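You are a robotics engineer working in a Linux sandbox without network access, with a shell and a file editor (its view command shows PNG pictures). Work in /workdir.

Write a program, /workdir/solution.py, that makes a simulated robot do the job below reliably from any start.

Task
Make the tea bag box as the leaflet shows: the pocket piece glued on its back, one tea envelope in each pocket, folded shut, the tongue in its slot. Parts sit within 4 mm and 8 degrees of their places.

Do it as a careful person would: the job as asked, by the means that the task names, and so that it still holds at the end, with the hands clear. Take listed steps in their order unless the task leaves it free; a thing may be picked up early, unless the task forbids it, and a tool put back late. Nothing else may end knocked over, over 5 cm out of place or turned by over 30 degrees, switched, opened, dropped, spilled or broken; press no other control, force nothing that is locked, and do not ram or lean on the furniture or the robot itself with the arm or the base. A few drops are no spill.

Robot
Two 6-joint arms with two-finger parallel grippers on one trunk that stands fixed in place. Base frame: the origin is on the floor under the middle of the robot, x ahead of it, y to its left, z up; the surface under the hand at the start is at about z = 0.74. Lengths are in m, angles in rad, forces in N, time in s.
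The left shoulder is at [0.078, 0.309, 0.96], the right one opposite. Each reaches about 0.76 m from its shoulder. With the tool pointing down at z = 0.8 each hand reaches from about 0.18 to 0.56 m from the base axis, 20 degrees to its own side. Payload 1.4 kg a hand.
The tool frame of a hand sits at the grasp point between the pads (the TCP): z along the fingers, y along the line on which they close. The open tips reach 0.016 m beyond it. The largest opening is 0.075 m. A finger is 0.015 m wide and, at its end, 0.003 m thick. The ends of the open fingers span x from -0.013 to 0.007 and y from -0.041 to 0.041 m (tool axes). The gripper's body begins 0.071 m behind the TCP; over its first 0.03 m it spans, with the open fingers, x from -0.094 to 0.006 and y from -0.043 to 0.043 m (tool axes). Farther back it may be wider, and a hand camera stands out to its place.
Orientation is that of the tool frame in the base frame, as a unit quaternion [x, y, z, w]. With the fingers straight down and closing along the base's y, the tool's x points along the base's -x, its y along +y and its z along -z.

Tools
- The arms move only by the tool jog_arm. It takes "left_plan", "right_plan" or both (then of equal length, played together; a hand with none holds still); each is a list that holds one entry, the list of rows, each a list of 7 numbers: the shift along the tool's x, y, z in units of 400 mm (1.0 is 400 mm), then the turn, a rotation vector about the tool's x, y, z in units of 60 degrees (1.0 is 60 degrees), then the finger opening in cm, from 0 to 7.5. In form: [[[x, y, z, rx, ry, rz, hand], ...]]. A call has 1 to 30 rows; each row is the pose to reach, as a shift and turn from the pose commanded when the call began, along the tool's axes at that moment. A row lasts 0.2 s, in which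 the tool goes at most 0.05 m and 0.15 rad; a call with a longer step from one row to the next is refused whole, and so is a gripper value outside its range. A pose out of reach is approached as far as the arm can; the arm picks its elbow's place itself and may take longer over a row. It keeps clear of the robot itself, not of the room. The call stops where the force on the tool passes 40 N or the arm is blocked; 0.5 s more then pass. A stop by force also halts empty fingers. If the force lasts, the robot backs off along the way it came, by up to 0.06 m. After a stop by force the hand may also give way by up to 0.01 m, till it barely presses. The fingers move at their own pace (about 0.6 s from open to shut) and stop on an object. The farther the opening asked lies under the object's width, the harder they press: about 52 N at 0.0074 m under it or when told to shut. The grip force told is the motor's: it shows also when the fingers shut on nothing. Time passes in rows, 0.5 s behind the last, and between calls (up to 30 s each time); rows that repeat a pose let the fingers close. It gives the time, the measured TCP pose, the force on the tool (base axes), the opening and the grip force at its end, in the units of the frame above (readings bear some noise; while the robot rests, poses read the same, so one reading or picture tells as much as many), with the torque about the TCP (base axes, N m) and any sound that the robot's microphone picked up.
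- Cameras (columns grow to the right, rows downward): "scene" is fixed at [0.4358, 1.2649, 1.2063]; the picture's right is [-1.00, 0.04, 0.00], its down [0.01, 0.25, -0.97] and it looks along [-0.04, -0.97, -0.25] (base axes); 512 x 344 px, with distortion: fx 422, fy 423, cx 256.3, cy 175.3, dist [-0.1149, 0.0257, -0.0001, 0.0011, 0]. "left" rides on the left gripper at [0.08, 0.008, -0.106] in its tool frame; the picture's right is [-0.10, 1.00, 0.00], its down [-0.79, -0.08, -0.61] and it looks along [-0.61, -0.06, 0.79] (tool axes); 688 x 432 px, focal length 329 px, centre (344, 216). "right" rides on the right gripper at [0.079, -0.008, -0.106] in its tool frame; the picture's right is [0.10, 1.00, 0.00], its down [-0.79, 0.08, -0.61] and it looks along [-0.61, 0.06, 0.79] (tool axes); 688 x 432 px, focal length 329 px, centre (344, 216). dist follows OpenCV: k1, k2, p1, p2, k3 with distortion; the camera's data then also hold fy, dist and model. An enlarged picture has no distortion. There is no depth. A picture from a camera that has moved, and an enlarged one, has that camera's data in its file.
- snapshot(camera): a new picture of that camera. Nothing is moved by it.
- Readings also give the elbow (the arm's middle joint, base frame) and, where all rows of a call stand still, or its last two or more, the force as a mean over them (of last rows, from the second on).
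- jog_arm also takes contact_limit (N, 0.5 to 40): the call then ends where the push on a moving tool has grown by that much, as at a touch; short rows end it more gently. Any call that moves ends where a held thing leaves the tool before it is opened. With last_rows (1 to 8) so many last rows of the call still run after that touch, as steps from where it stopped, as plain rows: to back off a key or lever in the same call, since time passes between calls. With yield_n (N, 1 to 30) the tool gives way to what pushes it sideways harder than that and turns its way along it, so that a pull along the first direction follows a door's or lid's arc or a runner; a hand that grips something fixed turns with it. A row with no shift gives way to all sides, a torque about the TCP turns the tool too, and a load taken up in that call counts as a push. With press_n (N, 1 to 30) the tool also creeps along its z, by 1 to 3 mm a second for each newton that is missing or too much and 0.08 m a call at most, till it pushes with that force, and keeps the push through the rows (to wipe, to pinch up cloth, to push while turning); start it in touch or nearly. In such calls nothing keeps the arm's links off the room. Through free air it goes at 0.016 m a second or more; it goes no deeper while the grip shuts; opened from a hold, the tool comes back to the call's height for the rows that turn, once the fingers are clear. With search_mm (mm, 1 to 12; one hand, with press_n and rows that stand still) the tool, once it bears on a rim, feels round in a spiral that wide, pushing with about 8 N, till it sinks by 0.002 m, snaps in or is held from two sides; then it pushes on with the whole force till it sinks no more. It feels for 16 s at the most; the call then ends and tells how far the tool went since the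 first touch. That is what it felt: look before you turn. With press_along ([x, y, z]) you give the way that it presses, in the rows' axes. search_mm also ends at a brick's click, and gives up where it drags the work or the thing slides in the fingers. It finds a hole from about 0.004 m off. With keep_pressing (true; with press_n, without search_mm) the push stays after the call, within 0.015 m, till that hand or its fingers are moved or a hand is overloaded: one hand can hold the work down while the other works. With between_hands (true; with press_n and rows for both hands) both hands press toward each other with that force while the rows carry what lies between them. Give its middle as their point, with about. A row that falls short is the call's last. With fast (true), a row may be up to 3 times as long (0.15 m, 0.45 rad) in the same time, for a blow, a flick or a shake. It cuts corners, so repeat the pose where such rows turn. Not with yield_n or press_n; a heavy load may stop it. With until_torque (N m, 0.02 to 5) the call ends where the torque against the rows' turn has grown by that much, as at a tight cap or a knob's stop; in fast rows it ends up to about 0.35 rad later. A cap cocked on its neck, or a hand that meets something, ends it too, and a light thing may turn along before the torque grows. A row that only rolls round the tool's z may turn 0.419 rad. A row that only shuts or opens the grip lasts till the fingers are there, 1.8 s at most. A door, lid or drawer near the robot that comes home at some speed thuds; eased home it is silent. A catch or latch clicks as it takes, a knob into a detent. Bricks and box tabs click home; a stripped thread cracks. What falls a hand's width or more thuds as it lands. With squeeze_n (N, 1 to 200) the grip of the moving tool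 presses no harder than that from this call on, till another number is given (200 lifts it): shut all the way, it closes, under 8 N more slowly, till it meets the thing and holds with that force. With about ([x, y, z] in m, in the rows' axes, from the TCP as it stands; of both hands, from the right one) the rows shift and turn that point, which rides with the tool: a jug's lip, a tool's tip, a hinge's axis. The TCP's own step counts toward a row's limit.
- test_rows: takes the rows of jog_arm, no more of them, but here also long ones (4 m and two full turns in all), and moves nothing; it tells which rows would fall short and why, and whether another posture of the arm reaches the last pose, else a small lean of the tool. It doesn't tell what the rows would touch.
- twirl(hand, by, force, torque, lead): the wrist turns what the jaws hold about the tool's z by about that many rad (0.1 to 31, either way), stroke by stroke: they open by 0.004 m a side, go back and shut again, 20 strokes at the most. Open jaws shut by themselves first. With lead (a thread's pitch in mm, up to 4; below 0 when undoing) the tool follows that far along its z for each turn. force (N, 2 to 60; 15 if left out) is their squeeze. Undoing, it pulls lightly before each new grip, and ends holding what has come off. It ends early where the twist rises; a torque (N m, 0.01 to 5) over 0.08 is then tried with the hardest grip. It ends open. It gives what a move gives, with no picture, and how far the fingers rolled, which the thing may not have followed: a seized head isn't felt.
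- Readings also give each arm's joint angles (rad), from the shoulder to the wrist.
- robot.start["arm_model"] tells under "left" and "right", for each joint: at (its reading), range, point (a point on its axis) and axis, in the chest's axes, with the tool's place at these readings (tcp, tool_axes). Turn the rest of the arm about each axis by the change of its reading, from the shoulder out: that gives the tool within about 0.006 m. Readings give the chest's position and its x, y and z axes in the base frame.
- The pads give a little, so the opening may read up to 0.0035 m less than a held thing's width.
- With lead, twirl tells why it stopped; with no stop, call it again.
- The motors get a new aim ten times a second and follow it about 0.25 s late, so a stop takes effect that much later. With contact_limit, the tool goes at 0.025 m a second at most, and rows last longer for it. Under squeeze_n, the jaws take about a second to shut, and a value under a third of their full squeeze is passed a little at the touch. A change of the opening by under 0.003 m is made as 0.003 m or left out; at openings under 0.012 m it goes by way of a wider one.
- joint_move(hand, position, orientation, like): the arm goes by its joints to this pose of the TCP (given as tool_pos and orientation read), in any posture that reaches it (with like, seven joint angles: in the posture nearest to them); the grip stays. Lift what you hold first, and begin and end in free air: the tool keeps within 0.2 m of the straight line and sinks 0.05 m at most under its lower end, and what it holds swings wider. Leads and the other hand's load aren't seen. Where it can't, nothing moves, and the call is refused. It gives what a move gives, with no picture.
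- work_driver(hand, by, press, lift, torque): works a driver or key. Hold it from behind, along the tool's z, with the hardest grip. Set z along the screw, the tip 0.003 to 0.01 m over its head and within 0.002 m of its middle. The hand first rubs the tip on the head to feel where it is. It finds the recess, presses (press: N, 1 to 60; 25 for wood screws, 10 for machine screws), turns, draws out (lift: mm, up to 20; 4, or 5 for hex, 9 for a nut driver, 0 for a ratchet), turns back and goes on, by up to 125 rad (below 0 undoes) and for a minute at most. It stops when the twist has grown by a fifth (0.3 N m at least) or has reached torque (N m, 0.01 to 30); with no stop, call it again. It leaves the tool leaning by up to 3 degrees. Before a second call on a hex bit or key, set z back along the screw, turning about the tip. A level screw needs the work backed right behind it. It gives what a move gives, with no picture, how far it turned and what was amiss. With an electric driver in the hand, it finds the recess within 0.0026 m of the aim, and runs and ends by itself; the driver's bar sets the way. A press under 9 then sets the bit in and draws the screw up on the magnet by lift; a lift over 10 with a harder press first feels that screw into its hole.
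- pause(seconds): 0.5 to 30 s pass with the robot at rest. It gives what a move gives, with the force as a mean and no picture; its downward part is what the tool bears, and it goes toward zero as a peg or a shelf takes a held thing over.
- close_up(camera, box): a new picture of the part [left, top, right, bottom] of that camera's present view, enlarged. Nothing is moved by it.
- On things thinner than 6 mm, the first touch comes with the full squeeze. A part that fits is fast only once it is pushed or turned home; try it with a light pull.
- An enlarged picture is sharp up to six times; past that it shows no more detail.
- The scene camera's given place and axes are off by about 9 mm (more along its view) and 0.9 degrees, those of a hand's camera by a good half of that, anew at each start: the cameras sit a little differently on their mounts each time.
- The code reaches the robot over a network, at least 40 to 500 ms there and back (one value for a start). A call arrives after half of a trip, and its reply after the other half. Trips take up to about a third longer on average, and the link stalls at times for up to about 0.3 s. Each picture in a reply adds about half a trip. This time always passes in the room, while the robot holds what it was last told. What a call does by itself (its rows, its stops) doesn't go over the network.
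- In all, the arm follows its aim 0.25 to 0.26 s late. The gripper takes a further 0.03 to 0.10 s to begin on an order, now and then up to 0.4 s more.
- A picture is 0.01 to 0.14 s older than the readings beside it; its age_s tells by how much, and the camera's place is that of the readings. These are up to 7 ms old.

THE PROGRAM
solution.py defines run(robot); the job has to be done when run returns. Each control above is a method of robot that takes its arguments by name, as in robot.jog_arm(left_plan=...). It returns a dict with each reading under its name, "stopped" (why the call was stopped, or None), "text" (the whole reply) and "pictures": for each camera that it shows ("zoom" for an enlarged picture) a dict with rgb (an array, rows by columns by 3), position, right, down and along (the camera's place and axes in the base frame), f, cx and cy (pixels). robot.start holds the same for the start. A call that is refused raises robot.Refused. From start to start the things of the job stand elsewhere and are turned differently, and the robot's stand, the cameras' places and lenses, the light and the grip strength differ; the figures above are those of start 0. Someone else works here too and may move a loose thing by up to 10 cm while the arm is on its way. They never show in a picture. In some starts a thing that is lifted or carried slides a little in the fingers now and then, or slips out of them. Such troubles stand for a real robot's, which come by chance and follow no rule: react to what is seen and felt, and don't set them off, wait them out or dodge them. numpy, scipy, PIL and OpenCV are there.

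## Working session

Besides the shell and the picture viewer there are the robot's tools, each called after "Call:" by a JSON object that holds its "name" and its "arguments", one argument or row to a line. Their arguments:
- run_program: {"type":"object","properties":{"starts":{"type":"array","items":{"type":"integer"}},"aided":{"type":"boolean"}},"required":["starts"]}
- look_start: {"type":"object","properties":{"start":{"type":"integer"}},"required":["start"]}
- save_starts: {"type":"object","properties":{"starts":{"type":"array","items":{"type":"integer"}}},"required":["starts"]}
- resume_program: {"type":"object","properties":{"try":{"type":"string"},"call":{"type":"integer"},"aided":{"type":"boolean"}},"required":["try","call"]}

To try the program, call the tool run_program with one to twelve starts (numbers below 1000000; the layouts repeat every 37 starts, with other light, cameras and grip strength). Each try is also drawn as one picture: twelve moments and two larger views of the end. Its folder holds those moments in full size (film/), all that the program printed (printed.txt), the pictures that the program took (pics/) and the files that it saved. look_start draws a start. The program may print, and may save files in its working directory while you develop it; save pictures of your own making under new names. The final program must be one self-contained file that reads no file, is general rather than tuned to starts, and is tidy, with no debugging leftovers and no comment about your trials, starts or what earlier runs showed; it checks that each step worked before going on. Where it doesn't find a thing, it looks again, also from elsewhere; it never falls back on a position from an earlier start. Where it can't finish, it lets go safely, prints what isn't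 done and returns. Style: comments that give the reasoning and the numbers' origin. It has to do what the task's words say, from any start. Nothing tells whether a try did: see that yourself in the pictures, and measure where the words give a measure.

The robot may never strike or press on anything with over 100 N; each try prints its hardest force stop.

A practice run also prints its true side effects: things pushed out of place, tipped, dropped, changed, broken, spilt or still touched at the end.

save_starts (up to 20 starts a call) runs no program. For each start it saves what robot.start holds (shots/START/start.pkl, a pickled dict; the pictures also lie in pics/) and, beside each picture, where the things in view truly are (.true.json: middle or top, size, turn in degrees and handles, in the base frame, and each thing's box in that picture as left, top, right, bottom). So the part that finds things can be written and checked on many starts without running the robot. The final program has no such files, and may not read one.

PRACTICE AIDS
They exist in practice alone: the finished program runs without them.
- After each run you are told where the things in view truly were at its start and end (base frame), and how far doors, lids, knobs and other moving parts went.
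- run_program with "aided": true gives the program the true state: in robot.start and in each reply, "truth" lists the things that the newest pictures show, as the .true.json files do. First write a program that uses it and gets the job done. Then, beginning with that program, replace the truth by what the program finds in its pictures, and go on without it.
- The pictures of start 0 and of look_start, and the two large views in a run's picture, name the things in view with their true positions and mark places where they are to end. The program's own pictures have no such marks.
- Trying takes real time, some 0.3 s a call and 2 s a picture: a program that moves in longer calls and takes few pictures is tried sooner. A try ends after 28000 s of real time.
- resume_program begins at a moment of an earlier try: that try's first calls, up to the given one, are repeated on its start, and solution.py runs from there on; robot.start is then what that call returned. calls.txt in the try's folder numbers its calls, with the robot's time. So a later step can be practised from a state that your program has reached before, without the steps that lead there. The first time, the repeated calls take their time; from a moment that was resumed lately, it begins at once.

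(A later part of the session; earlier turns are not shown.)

```bash
cd /workdir && cat src/f_survey.py
```

```text
# ------------------------------------------------------------------------------------------------
# Finding the things, and calibrating the arms on the flat blank.
# ------------------------------------------------------------------------------------------------
UPRIGHT = about(Y, 90)          # x down, and z (the inside, or the label) level
BOARD_TOP = TABLE + 0.008
# How each thing can stand or lie: its shape and its pose, apart from its place and heading.
STANCES = {
    "box": [(BLANK, Pose(Z * (TABLE + CARD * MM)))],
    "piece": [(PIECE, Pose(Z * (BOARD_TOP + 0.0445), UPRIGHT)), (PIECE, Pose(Z * TABLE))],
    "bottle": [(HOLSTERED, Pose(Z * (BOARD_TOP + 0.012)))],
    "hole": [(HOLE, Pose(Z * (BOARD_TOP + 0.012)))],
    **{colour: [(RACKED, Pose(Z * (BOARD_TOP + 0.034), UPRIGHT)), (ENVELOPE, Pose(Z * (TABLE + 0.0025)))]
       for colour in ORDER}}
COLOURS = {"box": "card", "piece": "card", "bottle": "pale", "hole": "dark", **{colour: colour for colour in ORDER}}


BLANK_ENDS = [np.array([(u, v, 0) for v in range(-30, 31, 10)]) * MM for u in (-116, FRONT_END)]
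BLANK_MARKS = np.array([(u, v, 0) for u in (-116, 25, FRONT_END) for v in (-40, 40)]) * MM


def facing(point, R, distance):
    """The pose with these axes at which the hand's camera has the point at some distance, in the
    upper middle of its picture (22 degrees off the fingers' line), where the fingers hide nothing."""
    return Pose(point - R @ (vec(80, 0, -106) + distance * np.array([-0.375, 0, 0.927])), R)


class Bench:
    """The two arms, the room, and where each thing was last seen."""

    def __init__(self, robot):
        self.robot = robot
        self.arms = {hand: Arm(robot, hand) for hand in ("left", "right")}
        self.left, self.right = self.arms["left"], self.arms["right"]
        self.room = Room(self.arms)
        self.where = {}
        self.angles = FLAT.copy()       # the creases' angles, degrees
        self.glued = False

    def stance(self, name, pose):
        """The shape that a thing shows in a pose, and the pose set exactly upright or flat."""
        shape, stance = max(STANCES[name], key=lambda entry: entry[1].R[2] @ pose.R[2])
        return shape, Pose((*pose.p[:2], stance.p[2]), about(Z, heading(pose.R[:, 1]) - 90) @ stance.R)

    def model(self, name, pose):
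        """The shape that a thing shows in a pose, and its points."""
        if name == "box":
            shape = BOX if self.glued else BLANK
            return shape, shape.folded(self.angles)
        shape = self.stance(name, pose)[0]
        return shape, shape.points

    def put(self, name, pose):
        """Note where a thing is; None if it is in a hand or has become part of the box."""
        if name in ORDER and pose is not None and pose.R[0, 2] > 0.5:
            pose = pose @ Pose(R=about(X, 180))         # in the rack, the labels face the robot
        self.where[name] = pose
        self.room.blocks.pop(name, None)
        if pose is not None:
            self.room.blocks[name] = block(pose, self.model(name, pose)[1])

    def look(self, arm):
        view, other = arm.look(), self.room.other(arm)
        corners = np.array([(x, y, z) for x in (-1, 1) for y in (-1, 1) for z in (-1, 1)]) * 0.85
        for ball in other.bulk():
            view.hide(ball[:3] + corners * ball[3])
        return view

    def park(self, arm):
        """Up and to the arm's own side, with the fingers down."""
        self.room.travel(arm, Pose((0.27, np.sign(arm.chain.base[1]) * 0.33, 0.98), pointing(0, 10)))

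    def plausible(self, name, p):
        """Whether a thing can be at p. At first the glue board is on the blank's left and the rack on
        its right; later nothing is behind the leaflet's foot, whose drawings would pass for parts."""
        if "far side" in self.room.blocks:
            return 0.15 < p[0] < self.room.blocks["far side"][0].p[0] - self.room.blocks["far side"][1][0] - 0.04 and abs(p[1]) < 0.6
        if name == "box" or "box" not in self.where:
            return name == "box" and 0.2 < p[0] < 0.65 and abs(p[1]) < 0.28
        dx, dy = (p - self.where["box"].p)[:2]
        if name == "bottle":
            return "piece" in self.where and 0.06 < np.linalg.norm((p - self.where["piece"].p)[:2]) < 0.25 and -0.1 < dx < 0.2 and 0.14 < dy < 0.42
        return abs(dx) < 0.2 and 0.13 < (dy if name == "piece" else -dy) < 0.42

    def spot(self, view, name, stances=None):
        """(score, pose) of the best match for a thing anywhere in a picture; the score is 0 if none."""
        colour, best = COLOURS[name], (0.0, None)
        mask = view.mask(colour)
        if name == "box" or name in ORDER:             # white labels and the flap's white lining
            mask |= view.mask("white") & cv2.dilate(mask, np.ones((15, 15), np.uint8))
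        for _, stance in stances or STANCES[name]:
            shape, points = self.model(name, stance)
            turns = [0] if name in ("bottle", "hole") else range(0, 180 if name in ORDER else 360, 10)
            tried = []
            for overlap, pose in search(view, shape, points, mask, [stance], turns, lambda p: self.plausible(name, p)):
                if overlap < 0.4 or len(tried) == 4:
                    break
                if any(np.linalg.norm(pose.minus(p) * (20, 20, 20, 1, 1, 1)) < 0.6 for p in tried):
                    continue
                tried.append(pose)
                pose, share = locate([view], shape, colour, pose, ROUGHLY_ON_TABLE, points=points)
                if name != "box" or self.right_way_round(view, pose):
                    score = share * min(1, overlap / 0.7) * min(1, 0.2 + view.shown(pose @ points))
                    best = max(best, (score, pose), key=lambda entry: entry[0])
        return best

    def right_way_round(self, view, pose):
        """The blank's two ends look much alike in outline, but the flap's inside is mostly white."""
        lining = np.array([(u, v, 0) for u in range(-110, -90, 2) for v in range(-30, 31, 2)]) * MM
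        lining = pose @ panel_frames(self.angles)[FLAP + 1] @ lining
        white = sample(view.mask("white"), view.pixels(lining), 0).mean()
        return white > 0.2 * max(view.shown(lining), 0.4) or (self.glued and view.shown(lining) < 0.4)

    def survey_poses(self, arm):
        """Views of the whole table from high up, the likeliest first."""
        side = np.sign(arm.chain.base[1])
        return [Pose((x, side * y, z), pointing(side * yaw, pitch)) for x, y, z, yaw, pitch in (
            (0.28, 0.17, 0.98, 0, 0), (0.34, 0.27, 1.0, 0, 10), (0.25, 0.26, 1.0, -40, -5),
            (0.36, 0.15, 1.0, 35, 5), (0.4, 0.2, 1.02, -20, 20))]

    def find(self, names, arms, untouched=False):
        """Look over the table until each of the named things has been seen well."""
        best = {name: (0.0, None) for name in names}
        for k in range(5):
            for arm in arms:
                if all(score > 0.7 for score, _ in best.values()):
                    break
                try:
                    self.room.travel(arm, self.survey_poses(arm)[k])
                except Trouble:
                    continue
                view = self.look(arm)
                for name in names:
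                    if best[name][0] > 0.85:
                        continue
                    best[name] = max(best[name], self.spot(view, name, STANCES[name][:1] if untouched else None), key=lambda entry: entry[0])
                    note("  spot", arm.hand, name, *best[name])  # DEV
                    if best[name][0] > 0.45:
                        self.put(name, best[name][1])
        for name, (score, _) in best.items():
            if score <= 0.45:
                raise Trouble(f"the {name} is not to be seen")

    def sight(self, view, name):
        """Bring a thing's pose up to date from a picture; returns how far it was from where it was thought."""
        before = self.where[name]
        shape, points = self.model(name, before)
        pose, share = locate([view], shape, COLOURS[name], self.stance(name, before)[1], points=points)
        if np.linalg.norm(pose.p - before.p) < 0.008 and share > 0.5:
            # It has not been moved, so what this picture leaves open is to stay as it was.
            pose, share = max((pose, share - 0.1), locate([view], shape, COLOURS[name], self.stance(name, before)[1], UNMOVED, points=points),
                              key=lambda entry: entry[1])
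        elif share < 0.7:
            score, found = self.spot(view, name)
            if score > max(share, 0.5):
                shape, points = self.model(name, found)
                pose, share = locate([view], shape, COLOURS[name], self.stance(name, found)[1], points=points)
        note("  sight", name, share, pose, pose.minus(before)[:3] / MM)  # DEV
        if share < 0.5:
            raise Trouble(f"the {name} is not where it was")
        self.put(name, pose)
        return np.linalg.norm(self.where[name] @ points - before @ points, axis=1).mean()

    def close_look(self, arm, name):
        """A picture of a thing from close by."""
        points = self.where[name] @ self.model(name, self.where[name])[1]
        middle, beside = (points.min(0) + points.max(0)) / 2, self.room.other(arm).bulk()
        ahead = heading(middle - arm.chain.base)
        poses = [facing(middle, pointing(ahead + yaw, pitch), distance)
                 for distance in (0.24, 0.28) for yaw in (0, -30, 30, -60, 60) for pitch in (10, 25, 40)]
        self.room.travel(arm, first_good(poses, lambda p: self.room.ease(arm, [p], beside=beside) / 1.5, f"look at the {name}"))
        return self.look(arm)

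    def survey(self):
        """Raise the hands, find the blank, calibrate on it, and then find everything else."""
        for arm in self.arms.values():
            arm.opening = 7.5
            arm.go(arm.pose.shifted(Z * np.clip(0.95 - arm.pose.p[2], 0.001, 0.15)))
        self.find(["box"], [self.left, self.right])
        # Until they have been seen, the things on the boards are given all the space they can be in.
        x, y, _ = self.where["box"].p
        self.room.blocks.update({"left side": block(Pose(), [(0.2, y + 0.11, 0.7), (1.0, 0.8, 0.87)]),
                                 "right side": block(Pose(), [(0.2, y - 0.11, 0.7), (1.0, -0.8, 0.82)]),
                                 "middle": block(Pose(), [(0.2, -0.8, 0.7), (1.0, 0.8, 0.76)]),
                                 "leaflet": block(Pose((x + 0.17, y, TABLE), about(Y, 25)), [(0, -0.4, 0), (0.3, 0.4, 0.3)])})
        self.calibrate()
        self.find(["piece"], [self.left], True)
        # The bottle is pale and hard to pick out from afar: it is looked at where it should be, behind the piece.
        self.put("bottle", Pose((*(self.where["piece"] @ vec(0, 0, -124.6))[:2], BOARD_TOP + 0.012)))
        self.sight(self.close_look(self.left, "bottle"), "bottle")
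        self.find(ORDER, [self.right], True)
        del self.room.blocks["right side"], self.room.blocks["middle"]
        self.note_boards()

    def note_boards(self):
        """The boards (300 x 120 mm) lie under their things. The leaflet's stand (420 mm wide, leaning
        back) and the tea things are behind and beside them; all of that space is left alone."""
        where, blocks = self.where, self.room.blocks
        bottle, far, near = where["bottle"].p, where["green"].p, where["yellow"].p
        glue = Pose((*bottle[:2], TABLE), about(Z, heading(bottle - where["piece"] @ vec(0, 0, 18))))
        rack = Pose((*(far + near)[:2] / 2, TABLE), about(Z, heading(far - near)))
        blocks["holder"] = block(glue, [vec(-22, -22, 0), vec(22, 22, 50)])
        glue = glue @ Pose(vec(-85, 0, 0))
        blocks["glue board"], blocks["rack"] = block(glue, BOARD.points), block(rack, BOARD.points)
        for u in (-90, 0, 90):
            blocks[f"bars {u}"] = block(rack, [vec(u - 10, -36, 0), vec(u + 10, 36, 26)])
        x, y = (glue.p + rack.p)[:2] / 2
        blocks["leaflet"] = block(Pose((x + 0.17, y - 0.07, TABLE), about(Y, 25)), [(0, -0.25, 0), (0.3, 0.25, 0.3)])
        blocks["far side"] = block(Pose(), [(x + 0.23, -0.7, 0.7), (1.0, 0.8, 0.9)])
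        blocks["left side"] = block(Pose(), [(0.2, glue.p[1] + 0.13, 0.7), (1.0, 0.8, 0.80)])

    def views_of_blank(self, arm, count):
        """[(view, the pixels of the blank's marks)], in postures that differ as much as they can. Both ends of
        the blank have to show, and the first view leaves the widest margin round it."""
        other, view, found, taken = self.room.other(arm), self.look(arm), [], []
        for k in range(count + 4):
            if k < 2:
                blank, margin = self.where["box"], 18 if k else 45
                corners = blank @ (np.array([(u, v, 0) for u in (-124 - margin, 173 + margin)
                                             for v in (-40 - margin, 0, 40 + margin)]) * MM)
                poses = [facing(blank @ vec(u, v, 0), pointing(yaw, pitch, roll), distance) for u, v, yaw, pitch, roll, distance
                         in np.random.default_rng(0).uniform((-50, -40, -150, -45, -50, 0.19), (100, 40, 150, 50, 50, 0.35), (2500, 6))]
                # From behind x = 0.18 the plate under the arms would be in the way.
                poses = [p for p in poses if (p @ arm.mount()).p[0] > 0.18 and arm.room(p) > 0.15]
                shown = np.array([view.shown(corners, p @ arm.mount()) for p in poses])
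                poses = [(s, p) for s, p in zip(shown, poses)
                         if s > 0.6 and self.room.ease(arm, [p], beside=other.bulk()) > 1.5]
                if not poses:
                    raise Trouble(f"the {arm.hand} hand has no room to look at the blank")
                shown, joints = np.array([s for s, _ in poses]), np.array([arm.joints_for(p) for _, p in poses])
            if taken:
                apart = np.linalg.norm((joints[:, None] - taken) * (2, 1.5, 1.5, 1, 1, 0.5), axis=2).min(1)
                choice = np.argmax(apart * shown ** 3)
            else:
                choice = np.argmax(shown - 0.2 * np.array([p.R[2, 2] for _, p in poses]))
            taken.append(joints[choice])
            self.room.travel(arm, poses[choice][1])
            view = self.look(arm)
            score, pose = self.spot(view, "box")
            if score > 0.5:
                pose, share = locate([view], BLANK, "card", pose, (0.02, 0.02, 0.02, 0.05, 0.05, 0.1))
                if k == 0:
                    self.put("box", self.stance("box", pose)[1])
                if share > 0.8 and min(view.shown(pose @ end) for end in BLANK_ENDS) > 0.4:
                    found.append((view, view.pixels(pose @ BLANK_MARKS)))
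            note("  view", arm.hand, len(poses), shown[choice], score, pose, len(found))  # DEV
            if len(found) == count:
                break
        if len(found) < count - 3:
            raise Trouble("the blank is not where it was seen")
        return found

    def fit_errors(self, seen):
        """Fit both arms' errors and the blank's place to the blank's corners in many pictures, and to
        the fingertips, which show how the cameras sit on the hands."""
        blank, n = self.where["box"], len(ERROR_SPREAD)
        part = {self.left: slice(0, n), self.right: slice(n, 2 * n)}
        tips = [(views[0], fingertips(views)) for views in ([view for view, _ in seen if view.arm is arm] for arm in part)]
        spread = np.r_[ERROR_SPREAD, ERROR_SPREAD, 0.03, 0.03, 0.1]

        def blank_at(x):
            return Pose((*(blank.p[:2] + x[-3:-1]), TABLE + CARD * MM), about(Z, blank.yaw + np.degrees(x[-1])))

        def misses(x):
            """In units of their scatter: 1 px for the corners, since the joints have play."""
            result = [view.pixels(blank_at(x) @ BLANK_MARKS, view.arm.camera(view.q, x[part[view.arm]])) - pixels
                      for view, pixels in seen]
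            for view, pixels in tips:
                a, b = view.pixels([apex(-1, view.opening), apex(1, view.opening)], view.arm.mount(x[part[view.arm]])) - pixels
                result.append(np.r_[(a + b) / 0.3, (a - b) / 0.5])
            return result

        x = np.zeros(len(spread))
        for loss in ("linear", "soft_l1"):
            x = spread * least_squares(lambda s: np.concatenate([m.ravel() for m in misses(s * spread)] + [s]),
                                       x / spread, loss=loss, f_scale=2, max_nfev=6).x
        scatter = [np.sqrt(np.mean(m ** 2)) for m in misses(x)[:len(seen)]]
        note("calibrated", blank_at(x), np.percentile(scatter, (50, 80, 100)), *misses(x)[len(seen):])  # DEV
        if np.percentile(scatter, 85) > 3:
            raise Trouble("the pictures of the blank do not agree")
        for arm in part:
            arm.error = x[part[arm]]
            arm.goal = arm.tool(arm.command - arm.trim)
            note("  ", arm.hand, np.degrees(arm.error[:6]), arm.error[6:11] / MM, arm.error[11:14] / MM, np.degrees(arm.error[14:17]), arm.error[17:] / MM)  # DEV
        self.put("box", blank_at(x))

    def calibrate(self):
        seen = []
        for arm in (self.right, self.left):
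            self.park(self.room.other(arm))
            seen += self.views_of_blank(arm, 12)
        self.fit_errors(seen)
```

```bash
cd /workdir && cat src/g_handle.py src/h_glue.py
```

```text
# ------------------------------------------------------------------------------------------------
# Taking, carrying and laying down. A grip is the tool's pose in the thing's frame.
# ------------------------------------------------------------------------------------------------
# For each thing: its parts with their colours, the squeeze (N; light, since card buckles) and the opening that it gives.
HANDLING = {"piece": ([(PIECE, "card")], 8, 0.068), "box": ([(BOX, "card")], 8, 0.068),
            "bottle": ([(BOTTLE, "pale"), (NOZZLE, "green"), (BAND, "green")], 15, 0.029),
            **{colour: ([(ENVELOPE, colour)], 5, 0.055) for colour in ORDER}}


def grip_at(part, point, yaw, pitch):
    """The pose with these angles at which a part of the tool (TOE, say) is at a point."""
    R = pointing(yaw, pitch)
    return Pose(point - R @ part, R)


def back(distance):
    return Pose(Z * -distance)


def hinged(point, degrees):
    """A turn about the y axis through a point; positive takes what lies beyond it in +x down."""
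    R = about(Y, degrees)
    return Pose(point - R @ point, R)


def dotted(points):
    """Points all over the block round a thing, for telling whether it is clear of other things."""
    low, high = points.min(0), points.max(0)
    axes = [np.linspace(a, b, int((b - a) / 0.03) + 2) for a, b in zip(low, high)]
    return np.stack(np.meshgrid(*axes), -1).reshape(-1, 3)


class Hands(Bench):
    def __init__(self, robot):
        super().__init__(robot)
        self.held = {}      # the name of each thing in a hand: (the hand, its pose in the tool's frame)
        self.pictured = {}  # and the picture in which that was measured

    def clear_of(self, points, without):
        return self.room.gap(np.c_[points, np.zeros(len(points))], ("table", *without))

    def grip_ease(self, arm, name, pose, grip, near=()):
        tool = pose @ grip
        return self.room.ease(arm, [tool, tool @ back(0.06), tool.shifted(Z * 0.04)], (name, "table", *near), 0.075)

    def approach(self, arm, name, choose, gap):
        """Bring the open hand up to a thing, looking on the way, since it may have been moved.
        choose() gives the grip; the hand stops short of it by gap. Returns the grip."""
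        arm.opening = 7.5
        for _ in range(4):
            grip = choose()
            self.room.travel(arm, self.where[name] @ grip @ back(0.06))
            if self.sight(self.look(arm), name) < 0.01:
                break
        else:
            raise Trouble(f"the {name} does not keep its place")
        for _ in range(4):
            arm.creep(self.where[name] @ grip @ back(gap), step=0.02)
            arm.settle()
            self.sight(self.look(arm), name)
            miss = arm.pose.inv() @ self.where[name] @ grip @ back(gap)
            if abs(miss.p[1]) < 0.001 and np.linalg.norm(miss.p) < 0.003:
                break
        return grip

    def close_on(self, arm, name):
        _, squeeze, width = HANDLING[name]
        arm.fingers(0, squeeze_n=squeeze)
        note("  shut on", name, arm.width, arm.squeeze, arm.force)  # DEV
        if abs(arm.width - width) > 0.004:
            raise Trouble(f"the fingers have missed the {name}")
        held = arm.pose.inv() @ self.where[name]
        self.held[name] = (arm.hand, held.shifted(-Y * held.p[1]))      # the fingers have centred it
        self.put(name, None)
        self.pictured.pop(name, None)
        arm.load = held @ dotted(self.whole(name))

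    def marks(self, name):
        return [(shape, BOX.folded(self.angles) if shape is BOX else shape.points, colour) for shape, colour in HANDLING[name][0]]

    def whole(self, name):
        return np.concatenate([points for _, points, _ in self.marks(name)])

    def has_slid(self, name, view):
        """Whether a held thing sits otherwise than when it was last measured."""
        hand, held = self.held[name]
        arm, (shape, points, _) = self.arms[hand], self.marks(name)[0]
        if arm.width < HANDLING[name][2] - 0.006:
            raise Trouble(f"the {name} has slipped out")
        return name not in self.pictured or not unmoved(self.pictured[name], view, view.silhouette(shape, held @ points, arm.mount()))

    def check_held(self, name, view=None):
        """Measure how a thing sits in the fingers now. Returns how far it has slid."""
        hand, before = self.held[name]
        arm, points = self.arms[hand], self.whole(name)
        view = view or self.look(arm)
        if not self.has_slid(name, view):
            return 0.0
        held, share = locate_held(view, self.marks(name), before)
        note("  held", name, share, held, held.minus(before)[:3] / MM, np.degrees(held.minus(before)[3:]))  # DEV
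        if share < 0.4:
            raise Trouble(f"the {name} is not to be made out in the hand")
        self.held[name], self.pictured[name], arm.load = (hand, held), view, held @ dotted(points)
        return np.linalg.norm(held @ points - before @ points, axis=1).max()

    def past(self, view, name):
        """A picture with a held thing left out."""
        view = copy.copy(view)
        view.hidden = view.hidden.copy()
        for _, points, _ in self.marks(name):
            view.hide(self.held[name][1] @ points, view.arm.mount(), 3)
        return view

    def look_past(self, name, other):
        """One picture for both a held thing and what it is brought to. Returns how far either was off."""
        view = self.look(self.arms[self.held[name][0]])
        slid = self.check_held(name, view)
        return max(slid, self.sight(self.past(view, name), other))

    def tool_for(self, name, pose):
        """The tool's pose that puts the held thing at a pose."""
        return pose @ self.held[name][1].inv()

    def let_go(self, name, pose, rise=0.06):
        """Open, note the thing at this pose and draw the hand back along its fingers."""
        arm = self.arms[self.held.pop(name)[0]]
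        arm.fingers(7.5)
        arm.load = np.zeros((0, 3))
        self.put(name, pose)
        for away in (arm.goal @ back(rise), arm.goal.shifted(Z * rise), arm.goal @ back(rise / 2)):
            if arm.room(away) > 0:
                arm.go(away, step=0.012)
                break

    def lay_down(self, name, aim, next_grips):
        """Lay a thing that was taken upright on its back, on a free spot near aim where it can be
        taken again by one of next_grips. The wrist can seldom turn the whole right angle, so the
        thing is set aslant on its lower edge and pressed flat, turning between the pads."""
        hand, held = self.held[name]
        arm, points = self.arms[hand], self.whole(name)
        edge, footprint = np.array([points[:, 0].max(), 0, points[:, 2].min()]), dotted(points)
        pads = TIP - Z * 0.009

        def way(flat, tilt):
            """The tool keeps its angle while the pads go down in an arc; they stop above the table."""
            start = self.tool_for(name, flat @ hinged(edge, tilt))
            arc = [start.shifted(self.tool_for(name, flat @ hinged(edge, t)) @ pads - start @ pads)
                   for t in np.linspace(tilt, 0, 4)]
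            return [p.shifted(Z * max(0, TABLE + 0.002 - (p @ np.array([TOE, HEEL]))[:, 2].min())) for p in arc]

        def ease(option):
            flat, tilt = option
            poses = way(flat, tilt)
            least = self.room.ease(arm, [poses[-1], poses[0], poses[0].shifted(Z * 0.03), poses[-1] @ back(0.05)], ("table",), 0.075)
            return least if least < 0.15 else min(least, max(self.grip_ease(arm, name, flat, grip) for grip in next_grips))

        spots = [Pose((x, y, TABLE - edge[2]), about(Z, yaw)) for x, y, yaw in
                 np.random.default_rng(0).uniform((0.24, aim[1] - 0.3, -180), (0.5, aim[1] + 0.3, 180), (2500, 3))]
        spots = [p for p in spots if self.clear_of(p @ footprint, ()) > 0.012]
        options = sorted(((p, tilt) for p in spots for tilt in (10, 25, 40, 50)),
                         key=lambda o: np.linalg.norm(o[0].p[:2] - aim) + 0.003 * o[1])
        load, arm.load = arm.load, np.zeros((0, 3))
        try:
            flat, tilt = first_good(options, ease, f"lay the {name} down")
        finally:
            arm.load = load
        note("  lay", flat, tilt)  # DEV
        self.room.travel(arm, way(flat, tilt)[0].shifted(Z * 0.03))
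        self.check_held(name)
        arm.go(*way(flat, tilt), step=0.006)
        self.let_go(name, flat)
        self.sight(self.look(arm), name)


# ------------------------------------------------------------------------------------------------
# Steps 1 and 2 of the leaflet: the pocket piece is glued on the back panel.
# ------------------------------------------------------------------------------------------------
# Across the pleats from above, with the camera at either end.
TOP_GRIPS = [Pose(vec(12, 0, 22), pointing(yaw, pitch)) for pitch in (0, 15, -15, 28) for yaw in (0, 180)]
BEADS = (-18, 18)       # v of the two beads of glue; they run from u = -25 to 25, well inside the piece's plate


def upright_grip(pitch):
    """Across the standing piece's pleats. Its plate is wider than the open hand, so the fingers'
    slanting edge (47 degrees off their line) has to pass it, by 6 mm."""
    u = 0.7 * pitch - 29.5
    return grip_at(HEEL, vec(u, 0, max(11, 6 + (u + 44.5) * np.tan(np.radians(47 - pitch)))), 180, pitch - 90)


class Gluer(Hands):
    def lay_piece(self):
        """The piece stands on its end: lay it on its back, so that it can be taken from above."""
        arm, near = self.left, ("glue board",)
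        grips = [upright_grip(pitch) for pitch in (45, 40, 35, 30, 25, 20)]
        grip = self.approach(arm, "piece", lambda: first_good(
            grips, lambda g: self.grip_ease(arm, "piece", self.where["piece"], g, near), "take the piece"), 0.034)
        arm.creep(self.where["piece"] @ grip, step=0.01)
        self.close_on(arm, "piece")
        arm.go(arm.goal.shifted(Z * 0.04), step=0.01)
        self.lay_down("piece", (0.32, 0.2), self.placing_grips())

    def placing_grips(self):
        """The grips with which the left hand can set the piece on the blank where that lies."""
        grips = [g for g in TOP_GRIPS if self.grip_ease(self.left, "box", self.where["box"], g) > 0.7]
        if not grips:
            raise Trouble("the blank is out of the left hand's reach")
        return grips

    def take_bottle(self):
        arm = self.left

        def choose():
            bottle = self.where["bottle"]
            ahead = heading(bottle.p - arm.chain.base) - bottle.yaw
            grips = [Pose(vec(0, 0, 82), pointing(ahead + yaw, pitch)) for yaw in (0, -20, 20, -40) for pitch in (30, 38, 22, 45)]
            return first_good(grips, lambda g: self.grip_ease(arm, "bottle", bottle, g, ("holder",)), "take the bottle")

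        grip = self.approach(arm, "bottle", choose, 0.04)
        arm.creep(self.where["bottle"] @ grip, step=0.015)
        arm.settle(0.001)
        # The bottle is round: its frame is turned so that -x faces the camera.
        self.where["bottle"] = Pose(self.where["bottle"].p, about(Z, heading(arm.pose.R[:, 1]) - 90))
        self.put("hole", self.where["bottle"])
        self.close_on(arm, "bottle")
        arm.creep(arm.goal.shifted(Z * 0.05), step=0.012)
        self.look_past("bottle", "hole")

    def glue_dots(self, view):
        """For each of the two beads, the share of its line that shows white."""
        lines = np.array([[(u, v, 1) for u in range(-22, 23, 2)] for v in BEADS]) * MM
        white = cv2.dilate(view.mask("white"), np.ones((5, 5), np.uint8))
        return [sample(white, view.pixels(self.where["box"] @ line), 0).mean() for line in lines]

    def glue(self):
        """The glue flows where the nozzle is within 4 mm of the card, so the card is felt for first."""
        arm, lift = self.left, 0.0

        def nozzle(u, v, w):
            return self.tool_for("bottle", Pose(self.where["box"] @ vec(u, v, w) + Z * lift, about(Z, ahead)))

        ahead = heading(self.where["box"].p - arm.chain.base)
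        for v in BEADS:
            self.room.travel(arm, nozzle(-25, v, 40))
            while self.look_past("bottle", "box") > 0.01:
                self.room.travel(arm, nozzle(-25, v, 40))
            arm.creep(nozzle(-25, v, 6), step=0.015)
            if not arm.press(2, 0.015):
                raise Trouble("the nozzle has not met the card")
            lift += (arm.pose.p - nozzle(-25, v, -0.4).p)[2]
            note("  lift", lift / MM)  # DEV
            arm.creep(nozzle(-25, v, 3), step=0.003)
            arm.creep(nozzle(25, v, 2.5), step=0.008)
            arm.go(nozzle(25, v, 15))

    def return_bottle(self):
        """The cap has 1.3 mm of play in the hole; where it bears on the rim, places round about are tried."""
        arm = self.left
        ahead = heading(self.where["hole"].p - arm.chain.base)

        def over(offset):
            return self.tool_for("bottle", Pose(self.where["hole"].p + offset, about(Z, ahead)))

        for _ in range(5):
            self.room.travel(arm, over(Z * 0.045))
            arm.settle()
            if self.look_past("bottle", "hole") < 0.002:
                break
        for offset in [np.zeros(3)] + [about(Z, a) @ vec(r, 0, 0) for r in (2, 4) for a in range(0, 360, 45)]:
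            arm.creep(over(offset + Z * 0.012), step=0.008)
            arm.settle()
            arm.press(3, 0.02)
            note("  home", offset / MM, (arm.pose.p - over(0).p) / MM, arm.force)  # DEV
            if (arm.pose.p - over(0).p)[2] < 0.004:
                break
        else:
            raise Trouble("the bottle does not go into its holder")
        home = self.where["hole"]
        self.put("hole", None)
        self.let_go("bottle", home)
        self.sight(self.look(arm), "bottle")

    def hover(self, name, other, place, stages):
        """Bring a held thing down over its place, place(), by stages (height, tolerance). At each it is
        moved until a picture shows it that near."""
        arm, points = self.arms[self.held[name][0]], self.whole(name)
        self.room.travel(arm, self.tool_for(name, place().shifted(Z * stages[0][0])))
        for height, within in stages:
            for k in range(6):
                arm.creep(self.tool_for(name, place().shifted(Z * height)), step=0.015)
                arm.settle(within / 3)
                self.look_past(name, other)
                miss = arm.pose @ self.held[name][1] @ points - place().shifted(Z * height) @ points
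                note("  hover", height, np.linalg.norm(miss[:, :2], axis=1).mean() / MM, miss.mean(0) / MM)  # DEV
                if np.linalg.norm(miss[:, :2], axis=1).mean() < within * (1 + k / 4):
                    break
            else:
                raise Trouble(f"the {name} cannot be brought to its place")

    def place_piece(self):
        arm = self.left
        view = self.close_look(arm, "box")
        self.sight(view, "box")
        note("  dots", self.glue_dots(view))  # DEV
        usable = self.placing_grips()
        grip = self.approach(arm, "piece", lambda: first_good(
            usable, lambda g: self.grip_ease(arm, "piece", self.where["piece"], g), "take the piece"), 0.04)
        arm.creep(self.where["piece"] @ grip, step=0.01)
        self.close_on(arm, "piece")
        arm.go(arm.goal.shifted(Z * 0.025), step=0.01)
        self.check_held("piece")
        self.hover("piece", "box", lambda: self.where["box"], ((0.025, 0.006), (0.008, 0.0012)))
        # The glue takes within seconds, in whatever tilt the fingers hold the piece, and a piece that
        # stands 1 mm high keeps the box from shutting. So it is let go at once, and pressed afterwards.
        arm.creep(self.tool_for("piece", self.where["box"].shifted(Z * 0.005)))
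        arm.settle(0.0003)
        arm.go(self.tool_for("piece", self.where["box"].shifted(Z * 0.001)), step=0.002)
        self.let_go("piece", None, 0.04)
        self.glued = True
        self.put("box", self.where["box"])

    def press_piece(self):
        """The shut fingertips press on the uppermost divider, over the glue."""
        arm, spot = self.left, self.where["box"] @ vec(24, 0, 27.4)
        ahead = heading(spot - arm.chain.base)
        pose = first_good([grip_at(TOE, spot + about(Z, ahead + yaw) @ vec(-8, 0, 0), ahead + yaw, pitch)
                           for pitch in (10, 25, 40) for yaw in (0, -30, 30)],
                          lambda p: self.room.ease(arm, [p, p.shifted(Z * 0.03)], ("box",), 0.0), "press the piece")
        arm.opening = 0
        self.room.travel(arm, pose.shifted(Z * 0.03))
        self.sight(self.look(arm), "box")
        note(tr("piece", "box"))  # DEV
        arm.creep(pose.shifted(Z * 0.004), step=0.012)
        if not arm.press(5, 0.015):
            raise Trouble("the fingertips have not met the piece")
        self.robot.pause(seconds=20)
        arm.go(arm.goal.shifted(Z * 0.04), step=0.01)
```

```bash
cd /workdir && cat src/i_box.py src/j_fill.py src/k_fold.py
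```

```text
# ------------------------------------------------------------------------------------------------
# Carrying the box by its pocket piece. No finger gets under a wing that lies flat, so each wing is
# first raised a little by tipping the box over that wing's crease. A crease keeps about 0.55 of
# what it is bent beyond 10 degrees.
# ------------------------------------------------------------------------------------------------
def tipped(pose, crease, degrees):
    """The box tipped over one of the back panel's two creases, which stays 1 mm over the table."""
    u, way = CREASES[crease]
    return pose.shifted(Z * 0.001) @ hinged(vec(u, 0, -CARD), way * degrees)


class Carrier(Gluer):
    def free_places(self, count=1500):
        """Poses in which the box lies clear of everything else."""
        middle = (self.room.blocks["glue board"][0].p[1] + self.room.blocks["rack"][0].p[1]) / 2
        footprint = dotted(BOX.folded(self.angles))
        poses = [Pose((x, middle + y, TABLE + CARD * MM), about(Z, yaw)) for x, y, yaw in
                 np.random.default_rng(1).uniform((0.24, -0.14, -180), (0.5, 0.14, 180), (count, 3))]
        return [p for p in poses if self.clear_of(p @ footprint, ("box",)) > 0.015]

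    def holds(self, poses, among=None):
        """The pairs (hand, number of the grip) with which the box can be held in all of these poses."""
        among = among or [(hand, k) for hand in self.arms for k in range(len(TOP_GRIPS))]
        return [(hand, k) for hand, k in among
                if self.room.ease(self.arms[hand], [p @ TOP_GRIPS[k] for p in poses[1:]], ("box", "table"), 0.075) > 0.7
                and self.grip_ease(self.arms[hand], "box", poses[0], TOP_GRIPS[k]) > 0.8]

    def take_box_to(self, ways):
        """Take the box and stand it at the first pose of the first of these ways (lists of poses)
        that a hand can follow; if need be, it is put down and taken anew. Returns that way."""
        now = self.holds([self.where["box"]])
        if not now:
            raise Trouble("the box is out of reach")
        way, holds = next(((w, h) for w in ways for h in [self.holds(w, now)] if h), (None, None))
        if way is None:
            later = list({hold for w in ways[:40] for hold in self.holds(w)})
            self.set_down(self.take_box_to([[p] for p in self.free_places(400) if later and self.holds([p], later)])[0])
            return self.take_box_to(ways)
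        arm, grip = self.arms[holds[0][0]], TOP_GRIPS[holds[0][1]]
        note("  box", holds, way[0])  # DEV
        self.park(self.room.other(arm))
        self.approach(arm, "box", lambda: grip, 0.04)
        arm.creep(self.where["box"] @ grip, step=0.01)
        self.close_on(arm, "box")
        arm.go(arm.goal.shifted(Z * 0.02), step=0.01)
        self.carry_box(way[0])
        return way

    def carry_box(self, pose):
        arm = self.arms[self.held["box"][0]]
        self.room.travel(arm, self.tool_for("box", pose.shifted(Z * 0.02)), step=0.02)
        self.check_held("box")
        arm.creep(self.tool_for("box", pose.shifted(Z * 0.001)), step=0.01)

    def set_down(self, pose):
        arm = self.arms[self.held["box"][0]]
        self.let_go("box", pose)
        self.sight(self.look(arm), "box")

    def tip_box(self, pose, crease, degrees):
        arm = self.arms[self.held["box"][0]]
        path = [self.tool_for("box", tipped(pose, crease, a)) for a in np.linspace(0, degrees, 9)]
        arm.go(*path, step=0.008)
        note("  tipped", tr(*HING, "envelope"), arm.force)  # DEV
        self.robot.pause(seconds=2)
        arm.go(*path[::-1], step=0.008)
        self.angles[crease] = max(self.angles[crease], 0.55 * (degrees - 10))
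        self.pictured.pop("box", None)

    def measure_creases(self, view, slack=5):
        pose, angles, share = locate_box([view], self.where["box"], self.angles, UNMOVED, slack)
        note("  creases", share, pose, angles, tr(*HING))  # DEV
        if share < 0.5:
            raise Trouble("the box is not to be made out")
        self.angles = angles
        self.put("box", pose)


# ------------------------------------------------------------------------------------------------
# Steps 3 to 5: an envelope goes into each pocket.
# ------------------------------------------------------------------------------------------------
# In the rack an envelope is taken by its side edges from the label's side. Held so, the fingers would
# reach under it, so it is laid down and taken again at its tail, by the fingers' lowest corner.
RACK_GRIPS = [grip_at(vec(-3, 0, 9), vec(-22, 0, 0), 180, pitch - 90) for pitch in (40, 35, 30, 25, 18, 10)]
TAIL_GRIP = grip_at(TOE, vec(-30, 0, -2.2), 0, 36)


def entering(pocket, u, lift, dip):
    """An envelope's pose in the box's frame: the lower edge of its nose at u, lift (mm) over the
    pocket's floor, and its nose down by dip degrees."""
    R = about(Y, dip)
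    return Pose(vec(u, 0, LEDGES[pocket][1] + lift) - R @ vec(34, 0, -2.5), R)


def way_in(pocket):
    """Down onto the ledge before the pocket's mouth and along the floor, until the fingers are 2 mm
    from the side walls."""
    mouth = MOUTHS[pocket]
    return [entering(pocket, mouth - 5, 7, 9), entering(pocket, mouth - 2, 1, 9),
            entering(pocket, mouth + 6, 0.8, 7), entering(pocket, (9, 10.5, 13)[pocket], 0.8, 5)]


class Filler(Carrier):
    def raise_top(self):
        """Raise the top wing by about 12 degrees and leave the box with its mouths toward the right hand."""
        def ease(pose):
            return self.room.ease(self.right, [pose @ way_in(k)[i] @ TAIL_GRIP for k in (0, 2) for i in (0, -1)], ("box", "table"), 0.075)

        aim = np.array([0.34, (self.room.blocks["glue board"][0].p[1] + self.room.blocks["rack"][0].p[1]) / 2])
        places = sorted((p for p in self.free_places() if 0 < p.yaw < 110 and ease(p) > 1),
                        key=lambda p: np.linalg.norm(p.p[:2] - aim) + abs(p.yaw - 70) / 600)
        pose = self.take_box_to([[p, tipped(p, TOP, 32)] for p in places])[0]
        arm = self.arms[self.held["box"][0]]
        self.tip_box(pose, TOP, 32)
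        self.set_down(pose)
        self.measure_creases(self.close_look(arm, "box"))

    def lay_envelope(self, name):
        arm, near = self.right, ("rack", "bars -90", "bars 0", "bars 90")
        grip = self.approach(arm, name, lambda: first_good(
            RACK_GRIPS, lambda g: self.grip_ease(arm, name, self.where[name], g, near), f"take the {name} envelope"), 0.035)
        arm.creep(self.where[name] @ grip, step=0.012)
        self.close_on(arm, name)
        arm.go(arm.goal.shifted(Z * 0.03), step=0.008)
        note(tr("envelope"))  # DEV
        self.lay_down(name, (self.where["box"] @ vec(-60, -110, 0))[:2], [TAIL_GRIP])

    def take_by_tail(self, name):
        """The envelope is only 5 mm thick, so the open fingers feel for the table on either side of it."""
        arm = self.right
        self.approach(arm, name, lambda: TAIL_GRIP, 0.02)
        arm.creep((self.where[name] @ TAIL_GRIP).shifted(Z * 0.004), step=0.008)
        arm.settle()
        if not arm.press(2, 0.012):
            raise Trouble("the fingers have not met the table")
        note("  table at", (arm.pose @ TOE)[2] / MM, arm.force)  # DEV
        arm.go(arm.goal.shifted(Z * -0.001))
        self.close_on(arm, name)
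        arm.go(arm.goal.shifted(Z * 0.025), step=0.008)
        self.check_held(name)

    def under_roof(self, view, name):
        """Whether an envelope's colour runs up to the edge of its pocket's roof, beside the notch, and no farther."""
        pocket, mask = ORDER.index(name), view.mask(name)
        before, beyond = (sample(mask, view.pixels(self.where["box"] @ (np.array(
            [(MOUTHS[pocket] + u, side * v, ROOFS[pocket]) for v in range(20, 25) for side in (-1, 1)]) * MM)), 0).mean() for u in (-5, 3.5))
        note("  roof", name, before, beyond)  # DEV
        return before > 0.5 > beyond

    def insert(self, name):
        """The side walls leave the envelope 3 mm on either side, so it is lined up while it is over them."""
        arm, pocket = self.right, ORDER.index(name)
        way, held = way_in(pocket), self.held[name][1]
        self.hover(name, "box", lambda: self.where["box"] @ way[0], (((37 - LEDGES[pocket][1]) * MM, 0.0013), (0.0, 0.002)))
        note(tr("envelope", "box"))  # DEV
        if np.linalg.norm(self.held[name][1].minus(held)[3:]) > 0.2:
            raise Trouble(f"the {name} envelope has turned in the fingers")
        for pose in way:
            arm.creep(self.tool_for(name, self.where["box"] @ pose), step=0.003)
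        # The box is light and may have been pushed along.
        for _ in range(3):
            view = self.look(arm)
            self.sight(self.past(view, name), "box")
            depth = (self.where["box"].inv() @ arm.pose @ self.held[name][1] @ vec(34, 0, 0))[0] / MM - MOUTHS[pocket]
            note("  depth", depth, tr("envelope", "box"))  # DEV
            if depth > 6:
                break
            arm.creep(self.tool_for(name, self.where["box"] @ way[-1]), step=0.003)
        if depth <= 6 or not self.under_roof(view, name):
            raise Trouble(f"the {name} envelope has not gone into its pocket")
        self.let_go(name, None)
        self.under_roof(self.look(arm), name)  # DEV
        note(tr("envelope", "box"))  # DEV


# ------------------------------------------------------------------------------------------------
# Steps 6 to 9: folding. The box lies across the robot, and each hand works on the wing on its own
# side with the tips of its shut fingers, leaning outward so that the two hands keep apart.
# ------------------------------------------------------------------------------------------------
STRIP = -38         # u of the bare strip of the piece's plate, where a fingertip holds the box down


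def leaning(box, point, lean):
    """The tool's pose with TIP at a point of the box's frame, the fingers' ends along the creases,
    the camera toward the robot and the hand leaning toward +u."""
    R = about(Y, lean) @ pointing(-90 * np.sign(box.R[1, 0]))
    return box @ Pose(point - R @ TIP, R)


def resting(box, u, w, lean):
    """The same with the lower edge of the fingers' ends at u and w."""
    return leaning(box, vec(u, 0, w) - about(Y, lean) @ vec(3 * np.sign(lean), 0, 0), lean)


def pushing(box, angles, crease, distance, lean, gap=0.0):
    """The same with the fingers' ends (6 mm thick together) on the outside of the front or the flap,
    at a distance from its crease. While the panel is less steep than the fingers' flank (which
    tapers by 14 degrees), its far edge lies on the flank instead."""
    (u, way), end = CREASES[crease], FRONT_END if crease == FRONT else CREASES[TONGUE][0]
    R = about(Y, -way * max(angles[crease - 1] + angles[crease], 104 - abs(lean)))
    offset = vec(u + way * distance - end, 0, -gap - 3 * abs(R[:, 2] @ about(Y, lean)[:, 0]))
    return leaning(box, panel_frames(angles)[crease + 1] @ vec(end, 0, -CARD) + R @ offset, lean)


def between(*stations, step=10):
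    """Angles on the way through these, at most step degrees apart."""
    way = [np.array(stations[0], float)]
    for station in stations[1:]:
        way += list(np.linspace(way[-1], station, int(np.abs(way[-1] - station).max() / step) + 2)[1:])
    return way


class Folder(Filler):
    def folding_hands(self, box):
        """The hand on the front's side and the one on the top's."""
        return (self.left, self.right) if box.R[1, 0] > 0 else (self.right, self.left)

    def fold_ease(self, box):
        front, top = self.folding_hands(box)
        poses = {front: [leaning(box, vec(u, 0, w), 45) for u, w in ((150, 25), (100, 95), (20, 105), (-10, 60), (15, 38))],
                 top: [leaning(box, vec(u, 0, w), lean) for u, w, lean in
                       ((-135, 25, -50), (-116, 8, 35), (-110, 3, -45), (STRIP, 0, -35), (-50, 80, -45), (-20, 40, -30))]}
        return min(self.room.ease(arm, poses[arm], ("box", "table"), 0.0) for arm in poses)

    def seat_envelopes(self):
        """Tipped steeply over its bottom crease, the box lets the envelopes slide home."""
        places = [p for p in self.free_places() if abs(p.R[1, 0]) > 0.7]
        places = sorted(places, key=lambda p: np.linalg.norm(p.minus(self.where["box"]) * (1, 1, 1, 0, 0, 0.1)))
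        places = [p for p in places if self.fold_ease(p) > 0.8]
        note("  fold places", len(places))  # DEV
        pose = self.take_box_to([[p, tipped(p, BOTTOM, 30), tipped(p, BOTTOM, 57)] for p in places])[0]
        arm = self.arms[self.held["box"][0]]
        self.tip_box(pose, BOTTOM, 57)
        self.set_down(pose)

    def hold_down(self, arm, u, w, lean, force):
        """Set the shut fingertips on a level part of the box and press."""
        pose = resting(self.where["box"], u, w, lean)
        arm.creep(pose.shifted(Z * 0.004), step=0.012)
        arm.settle()
        if not arm.press(force, 0.012):
            raise Trouble("the fingertips have not met the box")
        note("  holding", arm.hand, (arm.pose.p - pose.p) @ self.where["box"].R / MM, arm.force)  # DEV

    def sweep(self, arm, crease, *stations):
        """Push a wing through these stations: the angles of its two creases, the fingertips' distance
        from the outer one, and the hand's lean."""
        for *pair, distance, lean in between(*stations):
            angles = self.angles.copy()
            angles[crease - 1:crease + 1] = pair
            arm.creep(pushing(self.where["box"], angles, crease, distance, lean), step=0.012)
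            if DEBUG: self.robot.snapshot(camera=arm.hand); note(np.array(pair), distance, tr(*HING), arm.force)  # DEV

    def fold_front(self):
        """One hand holds the box down. The other comes under the front and pushes the bottom up until
        it meets the piece; it slides down the upright front, folds that over and stays on it."""
        arm, holder = self.folding_hands(self.where["box"])
        holder.opening = arm.opening = 0
        self.park(arm)
        self.room.travel(holder, leaning(self.where["box"], vec(STRIP, 0, 0), -35) @ back(0.08))
        self.measure_creases(self.look(holder))
        self.hold_down(holder, STRIP, 0.8, -35, 3)
        self.measure_creases(self.look(holder), 1)
        box, (bottom, front) = self.where["box"], self.angles[:2]
        start = pushing(box, self.angles - 12 * np.eye(5)[BOTTOM], FRONT, 70, 45)
        self.room.travel(arm, start.shifted(box.R @ vec(50, 0, 10)))
        arm.creep(start, step=0.02)
        self.sweep(arm, FRONT, (bottom - 12, front, 70, 45), (bottom + 5, front + 2, 70, 45), (90, 8, 70, 45),
                   (90, 12, 22, 45), (90, 58, 20, 45), (90, 78, 20, 48))
        self.hold_down(arm, 28, 38, 48, 4)
        self.angles[:2] = 90, 90
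        holder.go(holder.goal @ back(0.07), step=0.01)
        self.measure_creases(self.look(holder), 2)

    def bend_tongue(self):
        """The tongue goes into its slot only if it stays at a right angle, so it is creased to about 155 degrees."""
        arm = self.folding_hands(self.where["box"])[1]

        def fork(lean, gap, top=None):
            """The fingers on either side of the tongue, their ends short of its crease by gap."""
            angles = self.angles if top is None else (0, 0, top, 0, 0)
            crease = panel_frames(angles)[FLAP + 1] @ vec(CREASES[TONGUE][0], 0, -CARD / 2)
            return leaning(self.where["box"], crease, lean) @ back(gap * MM)

        def wipe(u, w, lean):
            """The inner finger's lowest edge at w, and at u from the crease of the flat flap."""
            return leaning(self.where["box"], vec(CREASES[TONGUE][0] + u, 0, w) - about(Y, lean) @ vec(9, 0, 0), lean)

        def st(tag): self.robot.snapshot(camera=arm.hand); note(tag, tr(*HING), arm.force)  # DEV
        # It is taken between the fingertips and turned up.
        arm.opening = 1.6
        arm.go(fork(-50, 70), fork(-50, 40), step=0.015)
        self.measure_creases(self.look(arm), 3)
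        arm.creep(fork(-50, 14), step=0.015)
        arm.settle()
        self.measure_creases(self.look(arm), 2)
        arm.creep(fork(-50, 1.5), step=0.005)
        arm.fingers(0.3, squeeze_n=200)
        st("forked")  # DEV
        arm.creep(fork(22, 1.5), step=0.02)
        st("rolled")  # DEV
        # The inner finger presses the flap on the table, and the outer one wipes the tongue over and down.
        arm.fingers(1.2)
        arm.creep(wipe(9, 4, 20))
        arm.settle()
        if not arm.press(2, 0.012):
            raise Trouble("the fingertips have not met the flap")
        w = (self.where["box"].inv() @ arm.pose @ TIP)[2] / MM - 9 * np.sin(np.radians(20))
        st(w)  # DEV
        arm.creep(wipe(14.5, w, 20), wipe(18.5, w, 13), wipe(21, w, 7), step=0.003, bearing=3.5)
        st("wiped")  # DEV
        # That has flattened the top's crease, so the wing is raised again by the tongue.
        arm.trim = np.zeros(6)
        arm.creep(wipe(18, w + 4, 12), fork(5, 9, 3), fork(5, 2.5, 3))
        arm.settle()
        arm.fingers(0, squeeze_n=8)
        st("pinched")  # DEV
        arm.creep(fork(13, 2.5, 15), fork(20, 2.5, 32), step=0.01)
        st("raised")  # DEV
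        arm.fingers(1.6)
        arm.go(fork(20, 15, 32), fork(0, 30, 25), step=0.008)
        self.angles[TOP:] = 13, 1, 88
        st("bent")  # DEV

    def sight_slot(self, view, spread):
        slot = self.slot
        sights = [(view, shape, colour, lambda x, shape=shape, camera=view.camera: (slot.nudged(x) @ shape.points, camera))
                  for shape, colour in ((SLIT, "dark"), (OVAL, "white"))]
        x, shares = fit(sights, spread, ROUGH)
        note("  slot", shares, x[:3] @ slot.R / MM, np.degrees(x[5]))  # DEV
        if shares.max() < 0.5:
            raise Trouble("the slot is not to be made out")
        self.slot = slot.nudged(x)

    def feel_front(self):
        box = self.where["box"]
        arm = self.folding_hands(box)[1]
        self.slot = Pose(box @ vec(-15.5, 0, 37.5), about(Z, box.yaw))
        arm.opening = 0
        arm.go(leaning(box, vec(-60, 0, 75), 0), step=0.015)
        arm.creep(resting(self.slot, -12, 12, 0), step=0.03)
        self.sight_slot(self.look(arm), (0.01, 0.01, 0.002, 1e-4, 1e-4, 0.03))
        arm.creep(resting(self.slot, -12, 3, 0))
        arm.settle()
        if not arm.press(2, 0.012):
            raise Trouble("the fingertips have not met the box")
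        note("  front at", self.slot.inv() @ arm.pose @ TIP / MM, arm.force)  # DEV
        self.slot = self.slot.shifted(Z * (arm.pose @ TIP - self.slot.p)[2])
        arm.go(resting(self.slot, -12, 15, 0))

    def fold_top(self):
        box = self.where["box"]
        holder, arm = self.folding_hands(box)
        arm.go(leaning(box, vec(-140, 0, 40), -45), step=0.015)
        self.measure_creases(self.look(arm), 2)
        box, (top, flap) = self.where["box"], self.angles[TOP:TONGUE]
        start = pushing(box, self.angles, FLAP, 21.5, -45)
        start = start.shifted(Z * max(0, TABLE + 0.003 - (start @ TIP)[2]))
        arm.creep(start.shifted(box.R @ vec(-15, 0, 0)), step=0.012)
        arm.settle()
        arm.creep(start)
        self.sweep(arm, FLAP, (top + 5, flap + 1, 21.5, -45), (30, 5, 21.5, -45), (90, 6, 21.5, -45), (93, 15, 21.5, -45), (92, 60, 21.5, -26))

    def tuck(self):
        holder, arm = self.folding_hands(self.slot)

        def hook(u, w, lean=3):
            """The rear finger's inner edge at u and w."""
            return leaning(self.slot, vec(u, 0, w) + about(Y, lean) @ vec(7, 0, 0), lean)

        def look(w):
            """Where the tongue's crease is, and how far that is ahead of the rear finger."""
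            view = self.look(arm)
            bare = copy.copy(view)
            bare.hidden = view.hidden.copy()
            bare.hide(self.slot @ (np.array([(u, v, w) for u in (-9, 7) for v in (-14, 14) for w in (1, 4)]) * MM))
            self.sight_slot(bare, (0.003, 0.003, 0.0002, 1e-4, 1e-4, 0.01))
            u = (self.slot.inv() @ arm.pose @ TIP)[0] / MM - 7
            slope = about(Y, -2.9 * (w - 1))
            pose, share = locate([view], PRINT, "white", self.slot @ Pose(vec(u, 0, w) + slope @ vec(11, 0, 0), slope),
                                 (0.004, 0.004, 0.0005, 0.01, 0.01, 0.02))
            crease = (self.slot.inv() @ pose.p)[0] / MM
            note("  crease", share, crease, crease - u, (self.slot.inv() @ arm.pose @ TIP) / MM, tr(*HING), arm.force)  # DEV
            return crease, crease - u

        arm.opening = 1.4
        arm.creep(hook(-11, 11, -26), hook(-10, 9.5, -12), hook(-10, 9, 0), hook(-14, 8.5), step=0.004)
        crease, reach = look(8.5)
        for u, w, tries in ((-1.8, 8.5, 5), (-1.5, 7, 3), (-1, 5, 1), (-0.5, 3.5, 1), (0, 2, 1), (0, 0.5, 1), (0, -1, 1), (0, -2.5, 1)):
            for _ in range(tries):
                arm.creep(hook(u - reach, w), step=0.004)
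                if w > 3:
                    arm.settle()
                note("aim", u, w)  # DEV
                crease, seen = look(w)
                reach = seen if w > 6 else reach
                if abs(crease - u) < 0.6:
                    break


DEBUG = True  # DEV
Job = Folder  # DEV
```

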